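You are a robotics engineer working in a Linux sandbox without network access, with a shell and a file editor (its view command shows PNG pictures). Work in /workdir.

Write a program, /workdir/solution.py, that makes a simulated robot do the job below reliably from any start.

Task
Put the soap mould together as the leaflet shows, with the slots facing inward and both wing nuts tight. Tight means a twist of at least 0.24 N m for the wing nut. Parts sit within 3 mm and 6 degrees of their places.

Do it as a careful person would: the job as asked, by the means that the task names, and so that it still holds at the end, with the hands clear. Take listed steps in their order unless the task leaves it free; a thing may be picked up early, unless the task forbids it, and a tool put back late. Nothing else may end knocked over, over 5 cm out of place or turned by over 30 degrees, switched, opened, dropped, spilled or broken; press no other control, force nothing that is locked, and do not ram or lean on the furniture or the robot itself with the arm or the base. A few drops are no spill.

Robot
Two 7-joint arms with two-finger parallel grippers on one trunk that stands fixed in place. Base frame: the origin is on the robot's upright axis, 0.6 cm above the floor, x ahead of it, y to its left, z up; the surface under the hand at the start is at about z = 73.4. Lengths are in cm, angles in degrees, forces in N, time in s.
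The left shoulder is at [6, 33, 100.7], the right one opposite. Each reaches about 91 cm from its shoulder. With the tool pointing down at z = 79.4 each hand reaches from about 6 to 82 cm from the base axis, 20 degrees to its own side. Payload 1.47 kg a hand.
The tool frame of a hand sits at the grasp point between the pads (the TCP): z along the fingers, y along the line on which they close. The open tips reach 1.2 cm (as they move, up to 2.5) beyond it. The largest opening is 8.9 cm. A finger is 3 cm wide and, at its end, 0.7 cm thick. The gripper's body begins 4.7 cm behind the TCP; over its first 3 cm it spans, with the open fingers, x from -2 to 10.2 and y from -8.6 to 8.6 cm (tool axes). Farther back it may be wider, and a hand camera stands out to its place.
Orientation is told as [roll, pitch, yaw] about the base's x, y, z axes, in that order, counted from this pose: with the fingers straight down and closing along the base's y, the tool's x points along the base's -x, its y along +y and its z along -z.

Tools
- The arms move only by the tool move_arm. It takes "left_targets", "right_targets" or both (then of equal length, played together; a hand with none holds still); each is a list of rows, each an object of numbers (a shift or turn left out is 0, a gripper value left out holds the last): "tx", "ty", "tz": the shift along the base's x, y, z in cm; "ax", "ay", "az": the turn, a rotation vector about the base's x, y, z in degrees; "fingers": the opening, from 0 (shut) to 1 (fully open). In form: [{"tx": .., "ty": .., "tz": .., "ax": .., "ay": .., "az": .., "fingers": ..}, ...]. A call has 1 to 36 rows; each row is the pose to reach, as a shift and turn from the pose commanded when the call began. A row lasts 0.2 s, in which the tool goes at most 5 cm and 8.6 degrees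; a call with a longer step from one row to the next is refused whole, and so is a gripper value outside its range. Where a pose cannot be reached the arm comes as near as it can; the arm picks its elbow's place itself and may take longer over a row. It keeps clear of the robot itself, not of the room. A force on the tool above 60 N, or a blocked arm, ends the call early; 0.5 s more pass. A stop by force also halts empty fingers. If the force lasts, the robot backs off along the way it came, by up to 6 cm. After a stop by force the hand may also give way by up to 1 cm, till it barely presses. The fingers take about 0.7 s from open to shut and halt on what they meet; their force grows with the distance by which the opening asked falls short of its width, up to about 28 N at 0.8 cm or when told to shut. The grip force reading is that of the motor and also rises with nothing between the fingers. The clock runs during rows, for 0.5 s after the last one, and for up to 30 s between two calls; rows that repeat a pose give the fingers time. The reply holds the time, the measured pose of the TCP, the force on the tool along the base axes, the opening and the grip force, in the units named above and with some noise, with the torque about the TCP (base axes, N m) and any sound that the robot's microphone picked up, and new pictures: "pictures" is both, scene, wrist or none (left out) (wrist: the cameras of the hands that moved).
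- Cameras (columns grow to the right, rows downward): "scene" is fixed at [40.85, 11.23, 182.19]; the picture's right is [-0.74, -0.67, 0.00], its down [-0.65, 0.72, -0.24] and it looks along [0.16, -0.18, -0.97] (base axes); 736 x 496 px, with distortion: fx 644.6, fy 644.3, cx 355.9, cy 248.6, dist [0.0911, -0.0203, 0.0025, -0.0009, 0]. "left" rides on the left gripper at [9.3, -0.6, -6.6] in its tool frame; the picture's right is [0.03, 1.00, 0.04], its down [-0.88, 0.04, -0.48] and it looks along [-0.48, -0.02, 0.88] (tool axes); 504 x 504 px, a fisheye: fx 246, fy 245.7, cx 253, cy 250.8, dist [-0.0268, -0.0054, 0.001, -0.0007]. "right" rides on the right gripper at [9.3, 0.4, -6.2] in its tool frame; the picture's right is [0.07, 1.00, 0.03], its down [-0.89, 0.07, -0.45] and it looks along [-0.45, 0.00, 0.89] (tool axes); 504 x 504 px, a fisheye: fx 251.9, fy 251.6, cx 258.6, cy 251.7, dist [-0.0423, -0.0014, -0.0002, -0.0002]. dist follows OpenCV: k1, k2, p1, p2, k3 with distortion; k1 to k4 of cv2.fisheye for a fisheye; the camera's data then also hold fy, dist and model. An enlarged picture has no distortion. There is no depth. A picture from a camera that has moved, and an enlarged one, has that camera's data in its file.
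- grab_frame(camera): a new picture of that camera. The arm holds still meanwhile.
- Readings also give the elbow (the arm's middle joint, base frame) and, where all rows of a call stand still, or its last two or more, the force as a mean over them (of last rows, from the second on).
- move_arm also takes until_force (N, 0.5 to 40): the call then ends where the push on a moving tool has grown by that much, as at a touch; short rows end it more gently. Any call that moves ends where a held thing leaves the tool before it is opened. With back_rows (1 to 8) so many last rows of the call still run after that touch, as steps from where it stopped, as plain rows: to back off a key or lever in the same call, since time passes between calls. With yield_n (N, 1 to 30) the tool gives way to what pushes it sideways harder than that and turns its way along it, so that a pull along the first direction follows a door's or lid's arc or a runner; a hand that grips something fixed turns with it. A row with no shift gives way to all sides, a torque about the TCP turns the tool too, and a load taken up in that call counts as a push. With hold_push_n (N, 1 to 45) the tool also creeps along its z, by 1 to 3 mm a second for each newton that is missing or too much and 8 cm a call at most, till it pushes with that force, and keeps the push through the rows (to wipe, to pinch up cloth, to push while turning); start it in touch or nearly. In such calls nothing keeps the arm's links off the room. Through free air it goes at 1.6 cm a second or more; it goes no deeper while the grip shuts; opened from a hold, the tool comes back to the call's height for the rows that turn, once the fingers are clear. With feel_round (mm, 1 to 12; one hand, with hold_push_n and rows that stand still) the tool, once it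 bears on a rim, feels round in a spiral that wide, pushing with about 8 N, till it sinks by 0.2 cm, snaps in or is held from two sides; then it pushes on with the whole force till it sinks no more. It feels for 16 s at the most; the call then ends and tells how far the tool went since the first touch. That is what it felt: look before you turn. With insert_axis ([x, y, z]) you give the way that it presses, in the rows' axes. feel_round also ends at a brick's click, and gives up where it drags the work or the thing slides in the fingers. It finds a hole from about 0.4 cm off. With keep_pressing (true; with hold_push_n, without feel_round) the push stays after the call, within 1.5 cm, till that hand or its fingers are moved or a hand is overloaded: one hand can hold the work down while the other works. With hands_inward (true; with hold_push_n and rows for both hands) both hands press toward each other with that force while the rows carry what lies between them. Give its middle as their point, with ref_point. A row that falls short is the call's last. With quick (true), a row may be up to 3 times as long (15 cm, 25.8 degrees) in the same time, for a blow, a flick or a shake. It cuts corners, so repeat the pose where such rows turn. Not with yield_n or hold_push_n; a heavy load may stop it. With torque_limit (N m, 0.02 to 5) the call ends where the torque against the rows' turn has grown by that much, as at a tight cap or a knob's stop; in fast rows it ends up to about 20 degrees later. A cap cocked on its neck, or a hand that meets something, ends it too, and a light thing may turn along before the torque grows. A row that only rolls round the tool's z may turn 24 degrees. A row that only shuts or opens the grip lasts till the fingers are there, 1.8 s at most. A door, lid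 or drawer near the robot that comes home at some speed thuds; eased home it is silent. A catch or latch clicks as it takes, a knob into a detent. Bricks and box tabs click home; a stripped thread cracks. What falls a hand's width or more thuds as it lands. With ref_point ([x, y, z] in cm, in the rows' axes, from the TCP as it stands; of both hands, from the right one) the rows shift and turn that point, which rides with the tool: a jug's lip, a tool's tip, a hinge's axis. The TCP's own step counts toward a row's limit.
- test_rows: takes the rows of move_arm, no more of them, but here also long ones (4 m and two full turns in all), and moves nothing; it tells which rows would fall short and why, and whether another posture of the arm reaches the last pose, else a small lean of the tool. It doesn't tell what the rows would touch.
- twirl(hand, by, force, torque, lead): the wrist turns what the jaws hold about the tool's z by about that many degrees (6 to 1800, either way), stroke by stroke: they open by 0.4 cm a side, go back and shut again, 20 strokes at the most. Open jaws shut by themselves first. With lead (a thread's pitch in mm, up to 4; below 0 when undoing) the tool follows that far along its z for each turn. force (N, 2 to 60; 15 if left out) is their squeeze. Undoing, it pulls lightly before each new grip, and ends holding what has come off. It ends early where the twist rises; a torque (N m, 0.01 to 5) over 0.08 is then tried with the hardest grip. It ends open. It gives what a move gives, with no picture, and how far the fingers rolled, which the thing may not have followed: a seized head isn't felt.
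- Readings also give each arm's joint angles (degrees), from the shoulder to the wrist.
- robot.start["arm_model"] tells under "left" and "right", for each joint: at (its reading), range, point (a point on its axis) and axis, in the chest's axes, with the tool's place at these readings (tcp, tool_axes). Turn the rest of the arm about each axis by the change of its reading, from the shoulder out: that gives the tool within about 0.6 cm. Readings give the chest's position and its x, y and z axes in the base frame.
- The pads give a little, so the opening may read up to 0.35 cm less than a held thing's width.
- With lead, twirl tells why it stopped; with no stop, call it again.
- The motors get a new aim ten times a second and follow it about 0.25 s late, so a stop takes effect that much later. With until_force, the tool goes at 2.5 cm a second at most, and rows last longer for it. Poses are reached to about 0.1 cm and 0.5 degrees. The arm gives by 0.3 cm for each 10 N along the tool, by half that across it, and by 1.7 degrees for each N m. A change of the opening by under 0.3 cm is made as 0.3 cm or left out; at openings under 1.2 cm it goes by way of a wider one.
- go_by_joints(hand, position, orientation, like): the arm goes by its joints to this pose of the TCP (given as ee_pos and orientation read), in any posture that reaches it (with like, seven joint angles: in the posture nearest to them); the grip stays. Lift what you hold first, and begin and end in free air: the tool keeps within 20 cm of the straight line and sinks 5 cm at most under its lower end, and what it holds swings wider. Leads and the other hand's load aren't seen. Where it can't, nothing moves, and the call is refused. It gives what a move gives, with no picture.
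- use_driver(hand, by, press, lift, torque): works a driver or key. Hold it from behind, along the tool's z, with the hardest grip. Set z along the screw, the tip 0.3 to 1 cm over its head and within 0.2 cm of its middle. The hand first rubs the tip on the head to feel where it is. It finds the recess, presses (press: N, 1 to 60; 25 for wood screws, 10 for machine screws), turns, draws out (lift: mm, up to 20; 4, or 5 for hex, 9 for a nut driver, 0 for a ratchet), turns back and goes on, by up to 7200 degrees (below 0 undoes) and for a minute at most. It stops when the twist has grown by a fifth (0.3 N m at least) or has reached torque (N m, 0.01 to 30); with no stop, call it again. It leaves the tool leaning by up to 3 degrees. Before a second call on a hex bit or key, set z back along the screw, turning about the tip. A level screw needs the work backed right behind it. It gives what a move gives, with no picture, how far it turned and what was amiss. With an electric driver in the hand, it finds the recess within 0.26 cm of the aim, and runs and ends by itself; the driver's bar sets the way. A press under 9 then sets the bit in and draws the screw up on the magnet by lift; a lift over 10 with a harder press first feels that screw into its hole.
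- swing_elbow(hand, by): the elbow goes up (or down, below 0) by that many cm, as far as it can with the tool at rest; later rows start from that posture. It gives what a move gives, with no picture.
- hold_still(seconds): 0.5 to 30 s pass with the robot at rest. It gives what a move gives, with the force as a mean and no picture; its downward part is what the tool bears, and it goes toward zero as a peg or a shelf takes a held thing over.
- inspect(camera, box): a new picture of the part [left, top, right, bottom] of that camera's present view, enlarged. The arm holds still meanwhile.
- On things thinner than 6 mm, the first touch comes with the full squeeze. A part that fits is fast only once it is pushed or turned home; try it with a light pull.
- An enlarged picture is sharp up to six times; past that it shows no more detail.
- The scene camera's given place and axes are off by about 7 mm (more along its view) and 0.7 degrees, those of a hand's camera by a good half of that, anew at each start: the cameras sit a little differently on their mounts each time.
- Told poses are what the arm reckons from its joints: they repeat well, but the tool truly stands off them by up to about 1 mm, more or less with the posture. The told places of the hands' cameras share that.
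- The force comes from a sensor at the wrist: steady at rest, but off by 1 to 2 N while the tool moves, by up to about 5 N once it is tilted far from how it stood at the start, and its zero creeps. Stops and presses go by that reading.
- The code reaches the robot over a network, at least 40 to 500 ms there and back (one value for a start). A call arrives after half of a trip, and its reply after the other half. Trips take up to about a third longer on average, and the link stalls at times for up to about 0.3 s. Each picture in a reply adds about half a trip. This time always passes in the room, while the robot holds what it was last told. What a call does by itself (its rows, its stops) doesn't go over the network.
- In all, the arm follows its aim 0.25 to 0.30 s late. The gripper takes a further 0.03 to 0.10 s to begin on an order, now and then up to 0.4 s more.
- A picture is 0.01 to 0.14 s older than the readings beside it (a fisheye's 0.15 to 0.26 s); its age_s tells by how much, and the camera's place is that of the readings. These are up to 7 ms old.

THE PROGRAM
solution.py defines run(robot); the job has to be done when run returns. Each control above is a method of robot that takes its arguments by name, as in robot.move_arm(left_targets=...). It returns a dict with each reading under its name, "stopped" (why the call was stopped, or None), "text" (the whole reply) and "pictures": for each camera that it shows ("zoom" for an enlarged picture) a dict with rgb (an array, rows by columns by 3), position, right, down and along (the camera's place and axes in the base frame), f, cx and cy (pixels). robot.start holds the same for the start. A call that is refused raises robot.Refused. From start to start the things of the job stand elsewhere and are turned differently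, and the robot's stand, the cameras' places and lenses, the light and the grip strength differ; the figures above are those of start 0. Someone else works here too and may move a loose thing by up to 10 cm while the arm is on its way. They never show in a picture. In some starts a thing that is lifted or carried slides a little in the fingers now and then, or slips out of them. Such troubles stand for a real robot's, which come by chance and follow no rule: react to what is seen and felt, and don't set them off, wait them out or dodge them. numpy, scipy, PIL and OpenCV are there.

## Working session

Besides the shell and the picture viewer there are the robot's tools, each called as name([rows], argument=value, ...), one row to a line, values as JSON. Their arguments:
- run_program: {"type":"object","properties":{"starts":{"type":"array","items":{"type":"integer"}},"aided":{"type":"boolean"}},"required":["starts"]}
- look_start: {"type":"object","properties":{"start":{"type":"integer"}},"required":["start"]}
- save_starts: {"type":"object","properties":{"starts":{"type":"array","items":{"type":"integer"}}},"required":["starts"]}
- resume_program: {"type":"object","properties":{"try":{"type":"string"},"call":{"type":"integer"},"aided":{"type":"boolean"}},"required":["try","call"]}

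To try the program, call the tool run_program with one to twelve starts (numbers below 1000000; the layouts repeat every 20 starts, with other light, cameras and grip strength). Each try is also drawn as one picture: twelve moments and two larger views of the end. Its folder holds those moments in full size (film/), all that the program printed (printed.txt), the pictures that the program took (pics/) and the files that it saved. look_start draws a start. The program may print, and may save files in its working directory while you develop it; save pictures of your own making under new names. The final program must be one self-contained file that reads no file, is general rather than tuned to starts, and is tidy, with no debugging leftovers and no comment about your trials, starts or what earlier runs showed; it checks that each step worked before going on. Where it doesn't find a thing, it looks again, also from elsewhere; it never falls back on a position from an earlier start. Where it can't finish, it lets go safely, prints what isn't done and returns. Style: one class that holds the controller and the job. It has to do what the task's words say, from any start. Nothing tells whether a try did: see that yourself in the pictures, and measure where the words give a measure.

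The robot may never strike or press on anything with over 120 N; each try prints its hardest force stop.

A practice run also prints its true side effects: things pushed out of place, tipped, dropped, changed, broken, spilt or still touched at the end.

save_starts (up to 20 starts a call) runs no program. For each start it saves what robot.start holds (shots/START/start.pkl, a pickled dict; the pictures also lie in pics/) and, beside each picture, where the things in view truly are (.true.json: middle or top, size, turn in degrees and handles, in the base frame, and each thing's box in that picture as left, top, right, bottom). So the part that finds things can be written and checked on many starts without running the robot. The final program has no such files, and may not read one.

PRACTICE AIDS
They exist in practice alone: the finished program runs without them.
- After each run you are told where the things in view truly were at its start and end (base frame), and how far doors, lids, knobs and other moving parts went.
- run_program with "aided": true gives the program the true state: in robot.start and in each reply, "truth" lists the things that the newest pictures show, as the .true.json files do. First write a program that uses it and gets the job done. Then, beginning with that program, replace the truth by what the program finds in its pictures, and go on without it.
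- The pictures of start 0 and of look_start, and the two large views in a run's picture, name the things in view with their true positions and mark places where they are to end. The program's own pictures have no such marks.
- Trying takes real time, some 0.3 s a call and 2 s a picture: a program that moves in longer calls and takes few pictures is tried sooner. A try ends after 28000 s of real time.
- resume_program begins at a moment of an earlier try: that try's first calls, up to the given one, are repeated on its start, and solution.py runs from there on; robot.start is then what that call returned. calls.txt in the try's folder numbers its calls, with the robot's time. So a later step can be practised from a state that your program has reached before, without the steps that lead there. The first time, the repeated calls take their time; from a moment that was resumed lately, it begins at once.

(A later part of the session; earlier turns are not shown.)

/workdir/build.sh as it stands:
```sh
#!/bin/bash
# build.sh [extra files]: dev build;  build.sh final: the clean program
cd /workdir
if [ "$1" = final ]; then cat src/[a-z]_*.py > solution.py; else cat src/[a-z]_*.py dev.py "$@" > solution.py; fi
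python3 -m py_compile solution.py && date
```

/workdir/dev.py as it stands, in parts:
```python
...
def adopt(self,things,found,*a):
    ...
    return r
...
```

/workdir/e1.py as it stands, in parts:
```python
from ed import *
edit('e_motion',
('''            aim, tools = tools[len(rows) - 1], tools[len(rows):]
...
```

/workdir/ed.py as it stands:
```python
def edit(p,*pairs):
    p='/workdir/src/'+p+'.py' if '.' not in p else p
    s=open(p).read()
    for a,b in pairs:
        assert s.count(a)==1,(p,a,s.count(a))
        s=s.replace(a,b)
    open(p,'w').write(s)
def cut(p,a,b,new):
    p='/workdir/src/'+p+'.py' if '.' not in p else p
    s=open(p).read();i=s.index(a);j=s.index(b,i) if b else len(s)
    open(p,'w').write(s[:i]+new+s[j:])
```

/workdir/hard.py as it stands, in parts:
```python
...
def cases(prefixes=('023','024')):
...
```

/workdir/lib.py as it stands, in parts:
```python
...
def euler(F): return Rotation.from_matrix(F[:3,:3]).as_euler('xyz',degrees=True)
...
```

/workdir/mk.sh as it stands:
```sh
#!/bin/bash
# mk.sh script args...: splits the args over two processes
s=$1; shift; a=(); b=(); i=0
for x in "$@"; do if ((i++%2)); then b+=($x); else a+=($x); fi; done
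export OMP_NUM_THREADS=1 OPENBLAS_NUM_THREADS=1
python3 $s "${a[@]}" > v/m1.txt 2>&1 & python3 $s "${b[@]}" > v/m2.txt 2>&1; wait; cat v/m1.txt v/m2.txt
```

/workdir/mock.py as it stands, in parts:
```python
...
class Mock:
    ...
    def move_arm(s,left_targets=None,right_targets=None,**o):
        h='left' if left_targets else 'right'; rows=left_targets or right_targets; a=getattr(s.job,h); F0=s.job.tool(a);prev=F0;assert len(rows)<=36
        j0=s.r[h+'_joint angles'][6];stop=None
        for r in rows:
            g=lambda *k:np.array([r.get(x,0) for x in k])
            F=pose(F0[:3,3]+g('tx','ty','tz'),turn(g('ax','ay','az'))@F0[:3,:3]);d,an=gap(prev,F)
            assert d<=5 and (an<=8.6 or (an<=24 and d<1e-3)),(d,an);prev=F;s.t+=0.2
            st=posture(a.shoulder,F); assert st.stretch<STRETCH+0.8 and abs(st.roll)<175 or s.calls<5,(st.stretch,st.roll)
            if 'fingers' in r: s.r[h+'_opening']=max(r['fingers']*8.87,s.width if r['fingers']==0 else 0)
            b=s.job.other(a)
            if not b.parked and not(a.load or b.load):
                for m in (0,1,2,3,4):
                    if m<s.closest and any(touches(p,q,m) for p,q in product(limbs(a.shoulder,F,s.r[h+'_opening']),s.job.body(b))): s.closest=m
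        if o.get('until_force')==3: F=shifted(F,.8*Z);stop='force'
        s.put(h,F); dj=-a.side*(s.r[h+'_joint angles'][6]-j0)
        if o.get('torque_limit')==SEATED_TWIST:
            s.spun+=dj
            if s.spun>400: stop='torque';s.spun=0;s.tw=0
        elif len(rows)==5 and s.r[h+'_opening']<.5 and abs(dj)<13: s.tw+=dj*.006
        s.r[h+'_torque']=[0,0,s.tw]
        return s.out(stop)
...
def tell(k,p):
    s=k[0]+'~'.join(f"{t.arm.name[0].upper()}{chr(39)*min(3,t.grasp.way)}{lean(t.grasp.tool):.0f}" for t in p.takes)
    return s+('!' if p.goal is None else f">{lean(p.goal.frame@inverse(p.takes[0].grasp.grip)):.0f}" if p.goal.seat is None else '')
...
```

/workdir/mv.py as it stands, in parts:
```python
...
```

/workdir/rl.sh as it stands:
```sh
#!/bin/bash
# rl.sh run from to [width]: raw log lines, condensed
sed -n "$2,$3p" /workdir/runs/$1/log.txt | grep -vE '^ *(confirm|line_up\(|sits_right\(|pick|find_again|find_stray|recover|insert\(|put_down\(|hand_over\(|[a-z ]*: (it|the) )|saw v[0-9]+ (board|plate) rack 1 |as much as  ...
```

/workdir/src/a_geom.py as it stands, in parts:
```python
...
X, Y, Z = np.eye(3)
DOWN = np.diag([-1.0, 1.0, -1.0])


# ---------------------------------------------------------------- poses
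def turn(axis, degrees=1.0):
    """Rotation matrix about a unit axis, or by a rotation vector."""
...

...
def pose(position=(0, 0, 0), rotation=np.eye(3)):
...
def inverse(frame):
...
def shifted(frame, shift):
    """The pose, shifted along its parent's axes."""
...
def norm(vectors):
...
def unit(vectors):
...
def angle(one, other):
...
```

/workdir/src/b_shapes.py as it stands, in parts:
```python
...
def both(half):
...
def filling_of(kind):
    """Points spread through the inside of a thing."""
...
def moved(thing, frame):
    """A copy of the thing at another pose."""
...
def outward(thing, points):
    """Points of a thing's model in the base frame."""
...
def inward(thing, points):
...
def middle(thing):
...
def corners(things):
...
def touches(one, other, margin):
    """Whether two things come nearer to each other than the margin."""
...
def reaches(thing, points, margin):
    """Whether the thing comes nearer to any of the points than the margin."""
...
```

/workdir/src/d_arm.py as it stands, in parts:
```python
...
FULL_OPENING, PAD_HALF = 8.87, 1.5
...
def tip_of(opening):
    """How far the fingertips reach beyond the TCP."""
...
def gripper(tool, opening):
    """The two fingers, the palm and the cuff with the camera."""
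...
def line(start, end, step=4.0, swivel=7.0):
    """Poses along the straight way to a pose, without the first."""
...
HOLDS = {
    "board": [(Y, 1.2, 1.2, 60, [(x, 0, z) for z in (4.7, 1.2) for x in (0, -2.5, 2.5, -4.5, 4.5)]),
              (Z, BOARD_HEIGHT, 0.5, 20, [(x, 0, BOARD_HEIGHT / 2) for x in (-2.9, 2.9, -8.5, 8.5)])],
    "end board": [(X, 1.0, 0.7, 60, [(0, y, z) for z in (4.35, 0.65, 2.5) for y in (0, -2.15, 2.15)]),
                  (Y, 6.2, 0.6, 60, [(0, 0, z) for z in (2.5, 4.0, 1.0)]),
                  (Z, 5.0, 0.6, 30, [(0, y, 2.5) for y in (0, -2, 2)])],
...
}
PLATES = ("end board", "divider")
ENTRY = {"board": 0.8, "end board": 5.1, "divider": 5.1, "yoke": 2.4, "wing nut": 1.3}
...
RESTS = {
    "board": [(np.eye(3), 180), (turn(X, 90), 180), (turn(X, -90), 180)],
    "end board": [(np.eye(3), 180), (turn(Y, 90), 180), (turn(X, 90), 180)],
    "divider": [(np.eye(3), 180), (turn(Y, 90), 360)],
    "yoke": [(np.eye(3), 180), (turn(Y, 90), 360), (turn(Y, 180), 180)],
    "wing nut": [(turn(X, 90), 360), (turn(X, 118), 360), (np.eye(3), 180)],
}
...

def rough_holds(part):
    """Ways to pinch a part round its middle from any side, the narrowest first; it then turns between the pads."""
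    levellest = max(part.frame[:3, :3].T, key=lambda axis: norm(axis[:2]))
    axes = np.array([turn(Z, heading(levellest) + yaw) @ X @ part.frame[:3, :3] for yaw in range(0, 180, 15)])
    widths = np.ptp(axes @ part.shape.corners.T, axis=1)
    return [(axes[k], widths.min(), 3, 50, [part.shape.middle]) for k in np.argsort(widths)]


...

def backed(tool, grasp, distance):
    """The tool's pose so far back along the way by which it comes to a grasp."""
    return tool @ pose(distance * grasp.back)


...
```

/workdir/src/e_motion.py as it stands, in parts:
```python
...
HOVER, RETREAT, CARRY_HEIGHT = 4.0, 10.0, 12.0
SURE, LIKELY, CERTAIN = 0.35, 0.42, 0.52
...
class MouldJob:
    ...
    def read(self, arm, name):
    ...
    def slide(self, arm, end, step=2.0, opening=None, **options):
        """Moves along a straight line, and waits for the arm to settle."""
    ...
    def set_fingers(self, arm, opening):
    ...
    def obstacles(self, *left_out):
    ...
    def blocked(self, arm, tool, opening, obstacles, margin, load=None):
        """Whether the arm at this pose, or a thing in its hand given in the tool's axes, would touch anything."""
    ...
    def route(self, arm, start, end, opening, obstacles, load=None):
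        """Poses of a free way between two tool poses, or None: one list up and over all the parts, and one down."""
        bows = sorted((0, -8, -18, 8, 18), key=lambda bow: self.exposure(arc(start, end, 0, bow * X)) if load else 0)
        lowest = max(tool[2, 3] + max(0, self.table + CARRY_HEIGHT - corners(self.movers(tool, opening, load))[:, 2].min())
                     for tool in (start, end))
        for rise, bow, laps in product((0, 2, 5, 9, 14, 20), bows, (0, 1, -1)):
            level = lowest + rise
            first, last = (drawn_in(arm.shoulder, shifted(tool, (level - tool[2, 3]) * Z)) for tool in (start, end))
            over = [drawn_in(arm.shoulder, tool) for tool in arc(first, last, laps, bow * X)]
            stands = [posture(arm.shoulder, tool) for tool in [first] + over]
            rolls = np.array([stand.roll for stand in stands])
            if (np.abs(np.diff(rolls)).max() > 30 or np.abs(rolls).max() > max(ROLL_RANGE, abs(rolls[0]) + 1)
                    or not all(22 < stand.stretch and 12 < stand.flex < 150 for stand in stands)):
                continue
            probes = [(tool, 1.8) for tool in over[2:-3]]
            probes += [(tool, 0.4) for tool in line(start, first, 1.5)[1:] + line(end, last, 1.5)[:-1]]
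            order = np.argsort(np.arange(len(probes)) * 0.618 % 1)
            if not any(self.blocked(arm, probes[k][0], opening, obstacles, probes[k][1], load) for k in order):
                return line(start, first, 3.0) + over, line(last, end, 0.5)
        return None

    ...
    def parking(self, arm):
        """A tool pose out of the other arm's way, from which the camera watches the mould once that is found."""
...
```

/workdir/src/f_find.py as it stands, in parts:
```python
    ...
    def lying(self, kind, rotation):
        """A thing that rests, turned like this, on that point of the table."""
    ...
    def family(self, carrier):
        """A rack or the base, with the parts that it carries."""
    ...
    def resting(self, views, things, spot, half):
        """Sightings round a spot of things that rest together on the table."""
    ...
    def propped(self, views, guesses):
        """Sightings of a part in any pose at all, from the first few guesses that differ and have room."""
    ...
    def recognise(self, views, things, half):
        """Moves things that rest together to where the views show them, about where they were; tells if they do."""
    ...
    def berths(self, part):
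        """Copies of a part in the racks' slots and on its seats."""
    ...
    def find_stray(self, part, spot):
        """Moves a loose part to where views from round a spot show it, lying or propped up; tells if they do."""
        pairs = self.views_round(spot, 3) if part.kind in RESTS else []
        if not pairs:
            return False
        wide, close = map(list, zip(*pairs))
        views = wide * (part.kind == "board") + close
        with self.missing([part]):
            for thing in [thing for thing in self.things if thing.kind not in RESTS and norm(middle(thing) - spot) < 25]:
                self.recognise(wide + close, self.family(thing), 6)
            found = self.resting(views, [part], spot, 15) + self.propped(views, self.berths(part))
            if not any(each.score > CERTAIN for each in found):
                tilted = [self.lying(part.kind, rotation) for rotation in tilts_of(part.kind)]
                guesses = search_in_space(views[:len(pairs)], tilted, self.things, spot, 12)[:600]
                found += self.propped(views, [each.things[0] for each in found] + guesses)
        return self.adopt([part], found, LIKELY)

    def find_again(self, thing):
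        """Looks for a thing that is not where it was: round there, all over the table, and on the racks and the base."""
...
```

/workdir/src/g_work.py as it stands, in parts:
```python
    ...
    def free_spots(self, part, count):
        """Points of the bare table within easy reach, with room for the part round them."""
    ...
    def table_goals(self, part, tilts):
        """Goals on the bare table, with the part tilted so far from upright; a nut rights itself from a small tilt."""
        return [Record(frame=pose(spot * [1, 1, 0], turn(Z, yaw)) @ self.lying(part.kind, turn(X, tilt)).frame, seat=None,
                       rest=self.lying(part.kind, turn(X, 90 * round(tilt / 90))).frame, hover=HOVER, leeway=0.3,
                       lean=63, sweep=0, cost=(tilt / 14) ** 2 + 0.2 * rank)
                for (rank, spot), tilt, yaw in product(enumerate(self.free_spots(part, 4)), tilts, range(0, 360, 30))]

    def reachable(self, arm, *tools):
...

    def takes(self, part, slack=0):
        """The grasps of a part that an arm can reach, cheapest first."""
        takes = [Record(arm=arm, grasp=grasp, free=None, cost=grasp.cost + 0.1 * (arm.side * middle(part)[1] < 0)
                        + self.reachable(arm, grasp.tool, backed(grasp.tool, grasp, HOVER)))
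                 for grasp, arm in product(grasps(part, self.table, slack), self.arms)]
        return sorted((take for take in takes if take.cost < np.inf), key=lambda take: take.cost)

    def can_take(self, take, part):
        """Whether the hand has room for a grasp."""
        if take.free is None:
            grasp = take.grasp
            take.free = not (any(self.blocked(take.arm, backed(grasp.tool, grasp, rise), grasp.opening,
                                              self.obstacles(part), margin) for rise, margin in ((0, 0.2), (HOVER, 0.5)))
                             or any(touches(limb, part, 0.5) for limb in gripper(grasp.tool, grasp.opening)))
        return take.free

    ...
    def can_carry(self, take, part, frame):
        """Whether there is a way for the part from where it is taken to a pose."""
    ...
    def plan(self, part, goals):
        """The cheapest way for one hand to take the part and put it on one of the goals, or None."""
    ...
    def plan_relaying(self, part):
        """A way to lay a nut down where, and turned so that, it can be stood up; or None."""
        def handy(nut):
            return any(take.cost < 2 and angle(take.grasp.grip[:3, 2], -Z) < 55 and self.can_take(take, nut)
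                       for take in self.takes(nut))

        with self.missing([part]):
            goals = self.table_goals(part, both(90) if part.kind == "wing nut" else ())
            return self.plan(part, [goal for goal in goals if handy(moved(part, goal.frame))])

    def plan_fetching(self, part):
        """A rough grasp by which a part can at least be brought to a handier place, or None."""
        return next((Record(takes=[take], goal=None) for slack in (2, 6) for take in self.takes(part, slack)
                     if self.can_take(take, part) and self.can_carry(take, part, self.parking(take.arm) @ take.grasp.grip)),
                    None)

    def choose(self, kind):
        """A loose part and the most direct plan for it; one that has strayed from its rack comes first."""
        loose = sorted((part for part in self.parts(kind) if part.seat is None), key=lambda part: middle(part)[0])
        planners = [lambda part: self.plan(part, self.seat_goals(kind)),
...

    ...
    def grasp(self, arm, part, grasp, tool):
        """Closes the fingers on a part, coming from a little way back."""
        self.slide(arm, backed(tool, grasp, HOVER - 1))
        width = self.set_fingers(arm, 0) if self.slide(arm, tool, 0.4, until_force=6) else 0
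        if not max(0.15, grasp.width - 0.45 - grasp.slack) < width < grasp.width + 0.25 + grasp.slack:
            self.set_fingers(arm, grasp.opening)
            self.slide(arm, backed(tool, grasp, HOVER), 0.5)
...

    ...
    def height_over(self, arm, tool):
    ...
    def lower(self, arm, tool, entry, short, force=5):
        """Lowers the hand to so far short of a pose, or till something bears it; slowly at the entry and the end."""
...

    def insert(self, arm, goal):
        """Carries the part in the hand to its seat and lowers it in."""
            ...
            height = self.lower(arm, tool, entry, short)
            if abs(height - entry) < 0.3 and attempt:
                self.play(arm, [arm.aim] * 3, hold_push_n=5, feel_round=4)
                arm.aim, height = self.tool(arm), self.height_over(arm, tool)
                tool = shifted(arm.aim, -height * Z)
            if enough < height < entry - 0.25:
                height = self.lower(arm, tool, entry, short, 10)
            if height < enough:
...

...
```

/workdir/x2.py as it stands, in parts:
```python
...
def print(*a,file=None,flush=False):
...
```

```bash
cd /workdir && cat > /tmp/e.py <<'E'
exec(open('/workdir/ed.py').read())
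cut('d_arm','def rough_holds(part):','def backed(',
'''def pad_axes(closing, lean):
    """The most upright direction in the pads' plane, and the axes of a tool that leans so far from it."""
    up = unit(Z - closing[2] * closing)
    fingers = turn(closing, lean) @ -up
    return up, np.c_[np.cross(closing, fingers), closing, fingers]


def make_grasp(part, tip, up, axes, width, play, anchor, way, cost):
    """A grasp with the middle between the fingertips at tip; the fingers come down wider by the play."""
    tool = pose(tip - tip_of(width) * axes[:, 2], axes)
    return Record(tool=tool, grip=inverse(tool) @ part.frame, width=width, opening=min(FULL_OPENING, width + play),
                  axis=axes[:, 1] @ part.frame[:3, :3], point=inward(part, anchor), back=up @ axes, way=way,
                  cost=cost + (angle(axes[:, 2], -up) / 35) ** 2 + 2 * axes[2, 1] ** 2)


def grasps(part, table):
    """The grasps that take a part, where it lies, in one of its proper ways."""
    for way, (axis, width, bite, most, points) in enumerate(HOLDS[part.kind]):
        if abs(part.frame[2, :3] @ axis) > 0.8:
            continue
        for (rank, point), side, lean in product(enumerate(points), (1, -1), range(-most, most + 1, 10)):
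            anchor, (up, axes) = outward(part, point), pad_axes(side * part.frame[:3, :3] @ axis, lean)
            if reaches(part, np.array([anchor + 2.6 * up]), 0):
                continue
            edge = axes[:, 0] if axes[:, 0] @ up >= 0 else -axes[:, 0]
            below = min(bite, max(anchor[2] - table - 0.22, 0.7 * (anchor[2] - table)))
            slope = max(np.tan(np.radians(abs(lean))), 1e-6)
            chord = min(below / slope, 2 * PAD_HALF * np.hypot(1, slope) - below * slope) - below * slope
            tip = anchor - below * up - chord / 2 * unit(edge - (edge @ up) * up) + PAD_HALF * edge
            yield make_grasp(part, tip, up, axes, width * part.scale, 1.6 + width * (1 - part.scale), anchor, way,
                             0.6 * way + 0.15 * ((rank + 1) // 2))


def rough_grasps(part, table):
    """Pinches of any bit of a part from any side, drawn at random; the part may turn between the pads."""
    points = outward(part, np.vstack([part.shape.skin, filling_of(part.kind)]))
    for _ in range(3000):
        axis = DRAW.choice(part.frame[:3, :3].T) * DRAW.choice(both(1)) * [1, 1, DRAW.choice((0, 0.5, 1))]
        closing = turn(Z, DRAW.choice((0, 12, 40)) * DRAW.normal()) @ unit(axis + 1e-6 * X)
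        up, axes = pad_axes(closing, DRAW.choice((0, 30, 60)) * DRAW.uniform(-1, 1))
        tip = DRAW.choice(points) + axes @ DRAW.uniform((-1.2, 0, 0), (1.2, 0, 1.5))
        tip += max(0, table + 0.2 + PAD_HALF * abs(axes[2, 0]) - tip[2]) * Z
        local = (points - tip) @ axes
        inside = np.minimum(PAD_HALF - np.abs(local[:, 0]), -local[:, 2])
        held, passed = local[inside > 0.25], local[inside > -0.25]
        if abs(closing[2]) < 0.8 and len(held) and max(0.25, np.ptp(passed[:, 1]) - 0.35) < np.ptp(held[:, 1]) < 7.8:
            anchor, play = tip + axes @ (held.min(0) + held.max(0)) / 2, DRAW.choice((0.9, 2.0))
            squareness = np.abs(closing @ part.frame[:3, :3]).max()
            cost = 0.2 * norm(anchor - middle(part)) + 5 * (1 - squareness) + 1 / play + 0.5 / inside.max()
            yield make_grasp(part, tip + closing * (closing @ (anchor - tip)), up, axes, np.ptp(held[:, 1]), play, anchor, None, cost)


''')
edit('a_geom',("DOWN = np.diag([-1.0, 1.0, -1.0])\n","DOWN = np.diag([-1.0, 1.0, -1.0])\nDRAW = np.random.default_rng(0)\n"))
edit('d_arm',('''(turn(X, 118), 360), (np.eye(3), 180)],''','''(turn(X, 118), 360), (np.eye(3), 180), (turn(X, 180), 180)],'''))
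edit('g_work',
('''    def takes(self, part, slack=0):''','''    def takes(self, part, ways=grasps):'''),
('''product(grasps(part, self.table, slack), self.arms)''','''product(ways(part, self.table), self.arms)'''),
('''            grasp = take.grasp
            take.free = not (any(self.blocked(take.arm, backed(grasp.tool, grasp, rise), grasp.opening,
                                              self.obstacles(part), margin) for rise, margin in ((0, 0.2), (HOVER, 0.5)))
                             or any(touches(limb, part, 0.5) for limb in gripper(grasp.tool, grasp.opening)))
''','''            grasp, play = take.grasp, min(1.6, take.grasp.opening - take.grasp.width)
            tools = [backed(grasp.tool, grasp, rise) for rise in (0, 1.2, HOVER)]
            take.free = not any(self.blocked(take.arm, tool, grasp.opening, self.obstacles(part), margin)
                                or any(touches(limb, part, 0.3 * play) for limb in gripper(tool, grasp.opening))
                                for tool, margin in zip(tools, (0.2, 0.2, 0.5)))
'''),
('''        return [Record(frame=pose(spot * [1, 1, 0], turn(Z, yaw)) @ self.lying(part.kind, turn(X, tilt)).frame, seat=None,
                       rest=self.lying(part.kind, turn(X, 90 * round(tilt / 90))).frame, hover=HOVER, leeway=0.3,
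                       lean=63, sweep=0, cost=(tilt / 14) ** 2 + 0.2 * rank)
                for (rank, spot), tilt, yaw in product(enumerate(self.free_spots(part, 4)), tilts, range(0, 360, 30))]
''','''        goals = []
        for (rank, spot), tilt, yaw in product(enumerate(self.free_spots(part, 4)), tilts, range(0, 360, 30)):
            frame, rest = (pose(spot * [1, 1, 0], turn(Z, yaw)) @ self.lying(part.kind, turn(X, each)).frame
                           for each in (tilt, 90 * int(tilt / 90)))
            goals.append(Record(frame=frame, rest=rest, seat=None, hover=HOVER, leeway=0.3, lean=63, sweep=0,
                                cost=(tilt / 14) ** 2 + 0.2 * rank))
        return goals
'''),
('''Goals on the bare table, with the part tilted so far from upright; a nut rights itself from a small tilt.''','''Goals on the bare table, with the part tilted so far from upright; a nut then falls back on its foot or side.'''),
('''        """A way to lay a nut down where, and turned so that, it can be stood up; or None."""''','''        """A way to lay a nut down, or tip it off its head, so that it can be stood up; or None."""'''),
('''            goals = self.table_goals(part, both(90) if part.kind == "wing nut" else ())
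            return self.plan(part, [goal for goal in goals if handy(moved(part, goal.frame))])
''','''            plans = (self.plan(part, [goal for goal in self.table_goals(part, both(tilt)) if handy(moved(part, goal.rest))])
                     for tilt in (90, 130, 150) if part.kind == "wing nut")
            return next(filter(None, plans), None)
'''),
('''        """A rough grasp by which''','''        """A grasp by which'''),
('''for slack in (2, 6) for take in self.takes(part, slack)''','''for ways in (grasps, rough_grasps) for take in self.takes(part, ways)'''),
('''        """Closes the fingers on a part, coming from a little way back."""
        self.slide(arm, backed(tool, grasp, HOVER - 1))
        width = self.set_fingers(arm, 0) if self.slide(arm, tool, 0.4, until_force=6) else 0
        if not max(0.15, grasp.width - 0.45 - grasp.slack) < width < grasp.width + 0.25 + grasp.slack:
''','''        """Closes the fingers on a part, coming from a little way back; beside a thin one they first feel for the table."""
        self.slide(arm, backed(tool, grasp, HOVER - 1))
        if corners([part])[:, 2].max() < self.table + 0.7:
            arrived = self.slide(arm, backed(tool, grasp, 0.6), 0.4, grasp.width + 0.9)
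            self.slide(arm, backed(tool, grasp, -0.8), 0.07, until_force=3)
        else:
            arrived = self.slide(arm, tool, 0.4, until_force=6)
        width = self.set_fingers(arm, 0) if arrived else 0
        if width < 0.15 or grasp.way is not None and not -0.45 < width - grasp.width < 0.25:
'''))
E
python3 /tmp/e.py && ./build.sh && LIST=1 python3 hard.py 023 024
```

```text
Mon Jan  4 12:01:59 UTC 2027
023_start13 207 yoke [85.  -8.6  1.2] [-0. -0. 55.] ('right', 'w2.6 o4.6 c2.49 lean 24', array([-0.9, -0.3, -0. ]), array([-0.1,  4.5,  1.9])) 1s
023_start14 295 wing nut [ 85.2 -23.    0.7] [-86.  16. 164.] ('right', 'w2.2 o4.2 c1.72 lean 23', array([0. , 0.1, 1. ]), array([ 0.2, -0.5,  1.1])) 1s
024_start0 148 end board [65.3  1.8  0.5] [-57. -90. 137.] ('left', 'w5.0 o5.9 c2.19 lean 0', array([-0., -0.,  1.]), array([0.3, 2.1, 2.5])) 2s
024_start0 369 divider [54.4 -1.   7.4] [-48. -89.  92.] ('right', 'w6.2 o8.2 c1.33 lean 2', array([-0., -1., -0.]), array([ 0. , -0. ,  3.2])) 2s
024_start1 87 board [58.9 -4.9  2.8] [ 91.  -0. -85.] ('right', 'w6.2 o8.2 c3.96 lean 13', array([ 0.2, -0. ,  1. ]), array([14.6,  0.2,  2.8])) 2s
Still running in the background as job /tmp/bash_jobs.1000/74ffcce6caa0 (pid 5631).
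```

```bash
cd /workdir && kill -- -$(cat /tmp/bash_jobs.1000/74ffcce6caa0/pid); ./rl.sh 024_start1 40 90 170; python3 mv.py 2 0.6 024_1@52 024_1@73 2>&1 | tail -3
```

```text
choose -> [board<[63.95 -2.93 75.07][-.6 -.1 -88.8]> plan(right w0 pt[. . 4.7] at<[64.01 -2.92 81.][-.6 . -88.8]> to<[48.48 -5.35 81.59][. .1 -76.7]> seat 1 cost .14)] 
saw v37 board rack 3 .52/4 moved [-.03 -.1 .08] [.1 -.3 -.1] TRUE [-.04 -. -.25]
saw v37 board 1 .69/14 flip .25 moved [.02 -.01 -.] [-.1 . .] TRUE [-.06 -.02 -.27]
set_fingers -> 1.2 
! 119 None heard: thud
DROP board 7 10
MISHAP it slipped out of the fingers
saw v43 base 1 .59/1 moved [-.02 -.02 -.05] [-.5 -.1 .] TRUE [.02 .02 -.06]
saw v43 board rack 2 .60/1 moved [.03 -.06 .03] [-.1 -. .1] TRUE [-.1 -.03 -.2]
saw v43 board 1 .60/31 flip .28 moved [-2.65 -1.96 -9.88] [.1 -.1 6.9] TRUE [.03 -.06 -.22]
choose -> [board<[69.52 -2.8 75.11][.1 . -88.9]> plan(right w0 pt[. . 4.7] at<[69.52 -3.06 81.26][.1 10. -88.9]> to<[48.5 -5.65 81.73][.5 10.1 -76.6]> seat 1 cost .67)] 
saw v45 board rack 2 .50/3 moved [-.09 .07 .06] [1.3 .3 .] TRUE [-.06 .05 -.22]
saw v45 board 1 .68/14 flip .28 moved [.07 .09 .04] [.9 .3 -.] TRUE [.02 .05 -.22]
set_fingers -> 1.2 
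! 147 None heard: thud
DROP board 7 12
MISHAP it slipped out of the fingers
saw v51 base 1 .47/4 moved [-.03 -.01 -.13] [-.2 -.1 .1] TRUE [.02 .06 .02]
saw v51 board 1 .67/1 flip .00 moved [.92 4.12 -9.17] [91.3 -2.8 -2.4] TRUE [-.06 -.01 -.08]
Traceback (most recent call last):
File "solution.py", line 2075, in g
try: r=f(self,*a,**k)
~^^^^^^^^^^^^^
File "solution.py", line 1671, in choose
raise RuntimeError(f"no {kind} can be taken")
RuntimeError: no board can be taken

GAVE UP board RuntimeError('no board can be taken')
```

View /workdir/v/a.png

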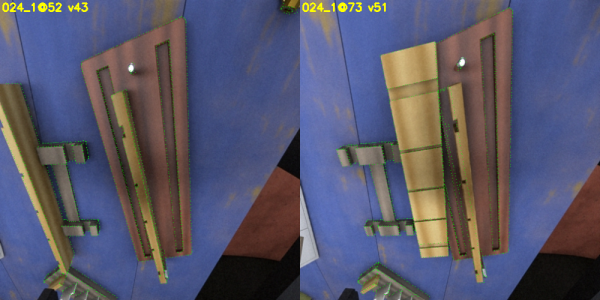

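```bash
cd /workdir && cat > /tmp/e.py <<'E'
exec(open('/workdir/ed.py').read())
edit('e_motion',('''            probes = [(tool, 1.8) for tool in over[2:-3]]
            probes += [(tool, 0.4) for tool in line(start, first, 1.5)[1:] + line(end, last, 1.5)[:-1]]
''','''            stretches = ((line(start, first, 1.5)[1:], -0.2), (over[2:-3], 1.8), (line(end, last, 1.5)[:-1], 0.4))
            probes = [(tool, margin) for tools, margin in stretches for tool in tools]
'''))
cut('g_work','''        return next((Record(takes=[take], goal=None)''','''    def choose(''','''        for ways in (grasps, rough_grasps):
            for take in islice((take for take in self.takes(part, ways) if self.can_take(take, part)), 6):
                if self.can_carry(take, part, self.parking(take.arm) @ take.grasp.grip):
                    return Record(takes=[take], goal=None)
        return None

''')
E
python3 /tmp/e.py && ./build.sh && LIST=1 timeout 500 python3 hard.py 024; timeout 400 ./mk.sh mock2.py wing_nut:1:12 wing_nut:3:12
```

```text
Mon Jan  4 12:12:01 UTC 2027
024_start0 148 end board [65.3  1.8  0.5] [-57. -90. 137.] ('left', 'w5.0 o7.0 c1.56 lean 0', array([-0.,  0.,  1.]), array([0.3, 2. , 2.5])) 2s
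024_start0 369 divider [54.4 -1.   7.4] [-48. -89.  92.] ('right', 'w6.4 o8.4 c1.37 lean 0', array([-0. , -1. ,  0.1]), array([ 0. , -0. ,  2.9])) 2s
024_start1 87 board [58.9 -4.9  2.8] [ 91.  -0. -85.] ('left', 'w5.8 o7.8 c3.95 lean 5', array([-0., -0., -1.]), array([-14.3,   0.5,   2.9])) 2s
024_start1 87 board [52.4 -2.   5.1] [  0.   0. -75.] ('right', 'w1.2 o2.8 c0.00 lean 0', array([-0.,  1., -0.]), array([-0. , -0. ,  4.7])) 0s
024_start10 669 wing nut [56.4 -0.   3.2] [ -1.  -1. 170.] None 4s
024_start16 155 end board [49.1 -7.2  1.6] [  71.   72. -171.] ('right', 'w7.4 o8.9 c2.19 lean 20', array([ 0.1, -0.9,  0.5]), array([-0.5,  0.3,  3.4])) 2s
024_start7 550 wing nut [ 41.3 -24.9   2.1] [177. -18.  36.] None 3s
Traceback (most recent call last):
  File "/workdir/mock2.py", line 26, in <module>
    out.append(story(j)+(f' [{seed} {err[:60]} {s.getvalue().strip()[:60]}]' if err else '')+(f' {time.time()-t0:.0f}s' if time.time()-t0>8 else ''))
               ~~~~~^^^
  File "<string>", line 83, in story
  File "<string>", line 83, in <genexpr>
  File "<string>", line 81, in tell
  File "<string>", line 81, in <genexpr>
TypeError: '<' not supported between instances of 'NoneType' and 'int'
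wing_nut:3:12 wR60>10 wR40>40 wR0 | wL'10>31 wR40>40 wR0 9s | wR40>10 wR40>40 wL0 | wR40>10 wR40>40 wR0 | wR40>10 wR40>40 wR0 | wR40>10 wR40>40 wR0 | wR40>10 wR40>40 wR0 | wR40>10 wR40>40 wR0 | wR40>10 wR40>40 wR0 | wR40>10 wR40>40 wR0 | wR40>10 wR40>40 wR0 | wL20>10 wR40>40 wR0 8s
```

```bash
cd /workdir && sed -i "s/min(3,t.grasp.way)/(4 if t.grasp.way is None else t.grasp.way)/; s/if o.get('until_force')==3: F=shifted(F,.8\*Z)/if o.get('until_force')==3: F=shifted(F,.7*Z)/" mock.py; timeout 400 python3 mock2.py wing_nut:1:10; python3 mv.py 2 0.8 024_10@614 024_7@518 2>&1 | tail -3; ./rl.sh 024_start7 512 530 150
```

```text
wing_nut:1:10 wR''''0! wR60>38 wR0 9s | wL''''0! wR60>38 wR0 10s | wR60>38 wL0 | wR60>38 wR0 | wR10>18 wR40>40 wR0 | wR60>38 wR0 | wR10>18 wR40>40 wR0 | wR10>18 wR40>40 wR0 | wL60>38 wR0 | wR60>38 wR0
set_fingers -> 3.64 
! 918 None heard: thud
DROP wing nut 5 57
MISHAP it slipped out of the fingers
saw v264 wing nut 1 .61/15 moved [.05 -2.2 -12.02] [-.1 -.1 171.2] TRUE [.11 -.04 .14]
choose -> [wing nut<[50.59 -55.36 73.92][. -. 123.8]> plan(right w0 pt[. . 1.7] at<[50.59 -55.36 76.89][. . 33.8]> to<[41.19 3.88 85.1][.3 .2 -2.2]> s
saw v266 wing nut 1 .71/1 moved [.04 -.02 .04] [. -.1 .2] TRUE [.12 -.08 .08]
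set_fingers -> 3.64 
```

View /workdir/v/a.png

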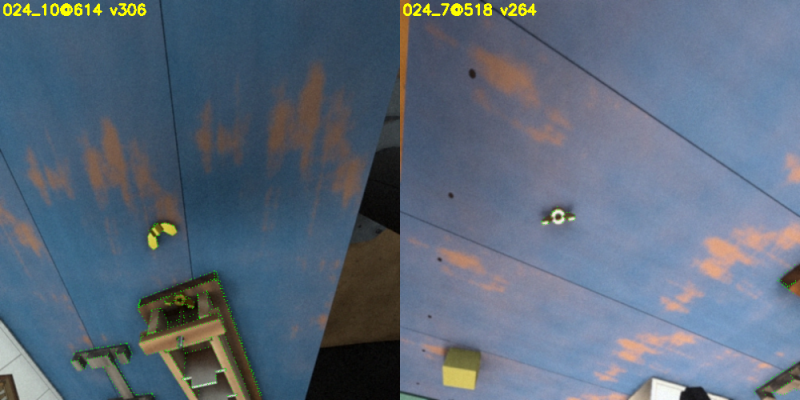

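```bash
cd /workdir && cat > /tmp/e.py <<'E'
exec(open('/workdir/ed.py').read())
edit('d_arm',('''        closing = turn(Z, DRAW.choice((0, 12, 40)) * DRAW.normal()) @ unit(axis + 1e-6 * X)
''','''        closing = unit(unit(axis) + DRAW.normal(0, DRAW.choice((0.01, 0.2, 0.6)), 3))
'''),('range(3000)','range(6000)'),
('''        tip += max(0, table + 0.2 + PAD_HALF * abs(axes[2, 0]) - tip[2]) * Z''','''        tip += max(0, table + 0.2 + np.abs(axes[2, :2]) @ (PAD_HALF, 1) - tip[2]) * Z'''))
E
python3 /tmp/e.py && ./build.sh && LIST=1 timeout 500 python3 hard.py 024; grep -n "wing nut<\[ *41\.\|NOT SEEN\|MISHAP" runs/024_start7/log.txt | tail -5 | cut -c1-150; python3 mv.py 2 0.8 024_7@459 024_7@476
```

```text
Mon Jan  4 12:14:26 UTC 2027
024_start0 148 end board [65.3  1.8  0.5] [-57. -90. 137.] None 4s
024_start0 369 divider [54.4 -1.   7.4] [-48. -89.  92.] ('right', 'w6.2 o8.2 c1.28 lean 0', array([-0., -1.,  0.]), array([0. , 0. , 3.4])) 3s
024_start1 87 board [58.9 -4.9  2.8] [ 91.  -0. -85.] ('left', 'w6.3 o8.3 c2.78 lean 30', array([ 0.1, -0.3, -1. ]), array([-5.1,  0.4,  2.8])) 3s
024_start1 87 board [52.4 -2.   5.1] [  0.   0. -75.] ('right', 'w1.2 o2.8 c0.00 lean 0', array([-0.,  1., -0.]), array([-0. , -0. ,  4.7])) 0s
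024_start10 669 wing nut [56.4 -0.   3.2] [ -1.  -1. 170.] None 8s
024_start16 155 end board [49.1 -7.2  1.6] [  71.   72. -171.] ('right', 'w6.4 o8.4 c1.78 lean 10', array([-0.1, -1. ,  0.3]), array([-0.6, -0.1,  0.6])) 3s
024_start7 550 wing nut [ 41.3 -24.9   2.1] [177. -18.  36.] None 6s
385:       MISHAP it slipped out of the fingers
459:       MISHAP it slipped out of the fingers
476:     MISHAP it slipped out of the fingers
518:       MISHAP it slipped out of the fingers
540:   sits_right(right, wing nut<[41.22  3.89 82.48][ -0.   -0.  -91.8]>) t=2140 call=963 cpu=240
```

View /workdir/v/a.png

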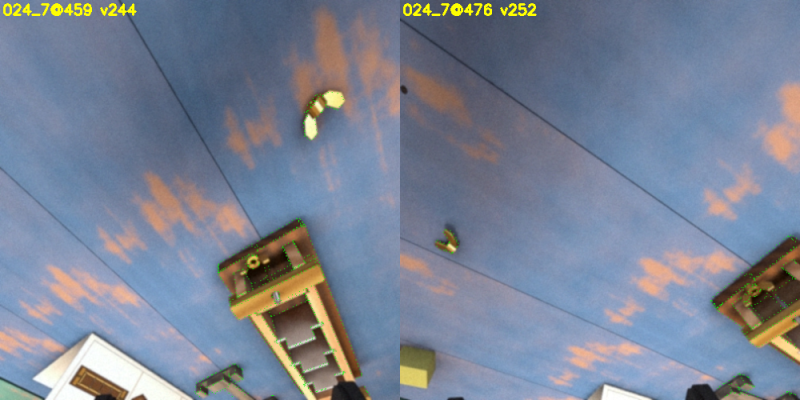

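```bash
cd /workdir && cat > /tmp/e.py <<'E'
exec(open('/workdir/ed.py').read())
edit('d_arm',('range(6000)','range(4000)'),('DRAW.choice((0, 30, 60))','DRAW.choice((0, 30, 80))'))
edit('g_work',('for ways in (grasps, rough_grasps):','for ways in [grasps] + [rough_grasps] * 12:'))
E
python3 /tmp/e.py && ./build.sh && cat > t4.py <<'E'
exec(open('/workdir/hard.py').read())
from collections import Counter
for name,n,j,p in cases(['024_start10','024_start7']):
    if '7' in name[4:]: p.frame=shifted(p.frame,(j.table+2.2*j.scale-corners([p])[:,2].min())*Z)
    F=inverse(j.base.frame)@p.frame;print(name,inward(j.base,middle(p)).round(1),euler(F).round(),middle(j.base).round(),euler(j.base.frame).round())
    T=j.takes(p,rough_grasps);print(len(T))
    C=Counter()
    for t in T:
        s={m.kind[:2]+'-'+o.kind for o in j.obstacles(p) for m in gripper(t.grasp.tool,t.grasp.opening) if touches(m,o,.2)}
        if not s:
            s={'up '+m.kind[:2]+'-'+o.kind for r in (1.2,4) for o in j.obstacles(p) for m in gripper(backed(t.grasp.tool,t.grasp,r),t.grasp.opening) if touches(m,o,.3)}
        C[tuple(sorted(s))]+=1
    print([(k,v) for k,v in C.most_common() if len(k)<2 or 'up' in k[0]])
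E
python3 t4.py;  LIST=1 timeout 500 python3 hard.py 024_start0 024_start10
```

```text
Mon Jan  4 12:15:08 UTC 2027
024_start10 [-15.9   0.5   3.3] [-0. -1. 59.] [51. 15. 79.] [  0.  -1. 112.]
4121
[(('fi-base',), 4), (('fi-board',), 2), (('fi-yoke',), 1)]
024_start7 [-15.7  -1.1   3.9] [178. -18. -52.] [ 41. -10.  79.] [-0. -0. 88.]
2996
[(('fi-base',), 3), (('fi-yoke',), 2), (('up fi-yoke',), 1)]
024_start0 148 end board [65.3  1.8  0.5] [-57. -90. 137.] ('right', 'w5.0 o7.0 c1.54 lean 0', array([ 0.,  0., -1.]), array([0.3, 2. , 2.5])) 4s
024_start0 369 divider [54.4 -1.   7.4] [-48. -89.  92.] ('right', 'w6.9 o8.9 c1.43 lean 1', array([ 0. , -0.9, -0.4]), array([-0. , -0.3,  4.3])) 2s
024_start10 669 wing nut [56.4 -0.   3.2] [ -1.  -1. 170.] ('right', 'w1.3 o2.2 c5.29 lean 58', array([ 0.6, -0.1,  0.8]), array([-1.6,  0.1,  1.7])) 15s
```

```bash
cd /workdir && cat > /tmp/e.py <<'E'
exec(open('/workdir/ed.py').read())
edit('d_arm',('''def make_grasp(part, tip, up, axes, width, play, anchor, way, cost):
    """A grasp with the middle between the fingertips at tip; the fingers come down wider by the play."""''',
'''def make_grasp(part, anchor, tip, axes, back, width, play, way, cost):
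    """A grasp of a point of a part. The fingers come from the direction back, wider by the play, and end at tip."""'''),
('''back=up @ axes, way=way,
                  cost=cost + (angle(axes[:, 2], -up) / 35) ** 2 + 2 * axes[2, 1] ** 2)''','''back=back @ axes, way=way,
                  cost=cost + (angle(axes[:, 2], -Z) / 35) ** 2)'''),
('''            yield make_grasp(part, tip, up, axes, width * part.scale, 1.6 + width * (1 - part.scale), anchor, way,
                             0.6 * way + 0.15 * ((rank + 1) // 2))''','''            cost = 0.6 * way + 0.15 * ((rank + 1) // 2)
            yield make_grasp(part, anchor, tip, axes, up, width * part.scale, 1.65, way, cost)'''),
('''            yield make_grasp(part, tip + closing * (closing @ (anchor - tip)), up, axes, np.ptp(held[:, 1]), play, anchor, None, cost)''',
'''            tip += closing * (closing @ (anchor - tip))
            yield make_grasp(part, anchor, tip, axes, DRAW.choice([up, -axes[:, 2]]), np.ptp(held[:, 1]), play, None, cost)'''))
edit('g_work',('''            if abs(height - entry) < 0.3 and attempt:
                self.play(arm, [arm.aim] * 3, hold_push_n=5, feel_round=4)
                arm.aim, height = self.tool(arm), self.height_over(arm, tool)
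                tool = shifted(arm.aim, -height * Z)
            if enough < height < entry - 0.25:
''','''            if abs(height - entry) < 0.3 and part.kind not in ON_STUDS:
                self.wiggle(arm)
                height = self.lower(arm, tool, entry, short)
            elif abs(height - entry) < 0.3 and attempt:
                self.play(arm, [arm.aim] * 3, hold_push_n=5, feel_round=4, insert_axis=[0, 0, -1])
                arm.aim, height = self.tool(arm), self.height_over(arm, tool)
                tool = shifted(arm.aim, -height * Z)
            if enough < height < entry - 0.25:
'''),
('''    def insert(self, arm, goal):''','''    def wiggle(self, arm):
        """Circles a little while pressing lightly, so that an edge that has caught slips into its slot."""
        offsets = [turn(Z, 720 * share) @ X * 0.2 * np.sin(np.pi * share) - 0.1 * Z for share in np.linspace(0, 1, 16)]
        self.play(arm, [shifted(arm.aim, offset) for offset in offsets] + [arm.aim] * 2)

    def insert(self, arm, goal):'''))
edit('d_arm',('PLATES = ("end board", "divider")','PLATES, ON_STUDS = ("end board", "divider"), ("yoke", "wing nut")'))
edit('f_find',('''            for thing in [thing for thing in self.things if thing.kind not in RESTS and norm(middle(thing) - spot) < 25]:
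                self.recognise(wide + close, self.family(thing), 6)
            found = self.resting(views, [part], spot, 15) + self.propped(views, self.berths(part))
''','''            for thing in [thing for thing in self.things if thing.carrier is None]:
                if norm(middle(thing) - spot) < thing.shape.radius + 12:
                    self.recognise(wide * (thing.kind not in RESTS) + close, self.family(thing), 6)
            found = self.resting(views, [part], spot, 15) + self.propped(views, self.berths(part))
'''),
('''        return self.adopt([part], found, LIKELY)

''','''        seen = self.adopt([part], found, LIKELY)
        if seen and middle(part)[2] > middle(moved(part, part.rest))[2] + 0.5:
            part.rest = part.frame
        return seen

'''))
E
python3 /tmp/e.py && ./build.sh; for r in runs/02[234]*; do grep -h -A0 "lower -> " $r/log.txt | awk -v r=$r '{h=$3;e=$5; if (e>0 && h>e-0.45 ) print r,$0}' ; done | sed -E 's/ +/ /g; s/runs.//; s/_start/_/; s/lower -> //; s/([ [-])0\./\1./g' | grep -E "entry (\.[78]|[45]\.)" | cut -c1-110
```

```text
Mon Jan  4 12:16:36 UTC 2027
022_16 .336 entry .78 short -.20 F [-.1 -.7 .1] off [ .04 -.04] [-.12 -.21 .17]
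022_16 .336 entry .78 short -.20 F [ .6 -2.7 .2] off [ .02 -.01] [.08 .19 .27]
022_16 .347 entry .78 short -.20 F [ .1 -.5 -.2] off [ .08 -.02] [-.15 -.54 -.11]
022_16 .347 entry .78 short -.20 F [ .6 -2.3 .4] off [.01 .01] [.25 .25 .09]
022_17 .534 entry .79 short -.20 F [ .1 -1. -1.3] off [.02 .06] [.13 .29 .01]
023_0 .644 entry .79 short -.20 F [-.5 .3 -.4] off [-.09 . ] [ .4 -.17 .02]
023_5 .433 entry .79 short -.20 F [ . .7 -1.1] off [-.08 -.03] [ .3 .14 -.2 ]
023_5 .554 entry .79 short -.20 F [-.1 .2 -1. ] off [-.12 -.01] [ .07 .25 -.02]
023_8 .403 entry .79 short -.20 F [ .5 -.6 -.5] off [-. -.03] [-.16 .17 -.3 ]
024_14 .538 entry .79 short -.20 F [.4 .4 .2] off [-.09 -.04] [-.01 -.4 .05]
024_14 .474 entry .79 short -.20 F [-.1 -.8 .2] off [-.11 .02] [-.19 .66 -.11]
024_14 .742 entry .79 short -.20 F [ .9 -.3 1.4] off [.16 .04] [-.04 .99 -.08]
024_14 4.87 entry 5.02 short 2.10 F [-.8 -.1 .7] off [-.83 -.08] [-.19 .01 .31]
024_14 4.83 entry 5.02 short 2.40 F [-.7 -.1 .6] off [-.75 -.04] [ .07 -.11 -.28]
024_15 .649 entry .79 short -.20 F [-.5 -1.2 -.5] off [ .39 -.01] [-.11 -.05 .09]
024_15 .686 entry .79 short -.20 F [-.7 -1.4 -.5] off [ .36 -. ] [-.02 .01 .18]
024_7 .473 entry .77 short -.20 F [ .2 .6 -.6] off [ .12 -.01] [-. -.28 -.1 ]
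```

```bash
cd /workdir && cat > /tmp/e.py <<'E'
exec(open('/workdir/ed.py').read())
edit('g_work',('if abs(height - entry) < 0.3 and part.kind not in ON_STUDS:','if part.kind not in ON_STUDS and enough < height < entry + 0.3:'))
E
python3 /tmp/e.py && ./build.sh && timeout 550 ./mk.sh mock.py 0 1 13 14 15 19 | cut -c1-220
```

```text
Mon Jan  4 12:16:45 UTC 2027
The mould is put together and both wing nuts are tight.
0 14 1 bR10 bR10 eL0 eL0 dL0 dL0 dL0 yR0 yR0 wR40>40 wR0 wR10>60 wR0 cpu 5 calls 243 near 99 
The mould is put together and both wing nuts are tight.
13 14 1 bL0 bL0 eL0 eL0 dL0 dL0 dL0 yR0 yL40>40 yL10 wR40>40 wR0 wR60>30 wL0 cpu 6 calls 262 near 99 
The mould is put together and both wing nuts are tight.
15 14 1 bR10 bR20 eL0 eL10 dL0 dL0 dL0 yR0 yR50 wR40>40 wR0 wR40>40 wL0 cpu 6 calls 249 near 99 
The mould is put together and both wing nuts are tight.
1 14 1 bR0 bR10 eL0 eL10 dL0 dL0 dL10 yR0 yR0 wR40>40 wR0 wR40>40 wR0 cpu 5 calls 242 near 99 
The mould is put together and both wing nuts are tight.
14 14 1 bL10 bL20 eL0 eL0 dL0 dL0 dL0 yR0 yR20 wR20>60 wR0 wR''''27! wL40>40 wL0 cpu 15 calls 256 near 99 
The mould is put together and both wing nuts are tight.
19 14 1 bL10 bL30 eL0 eL0 dL0 dL0 dL0 yR0 yR10 wR40>40 wR0 wR50>30 wL0 cpu 6 calls 247 near 99 
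```

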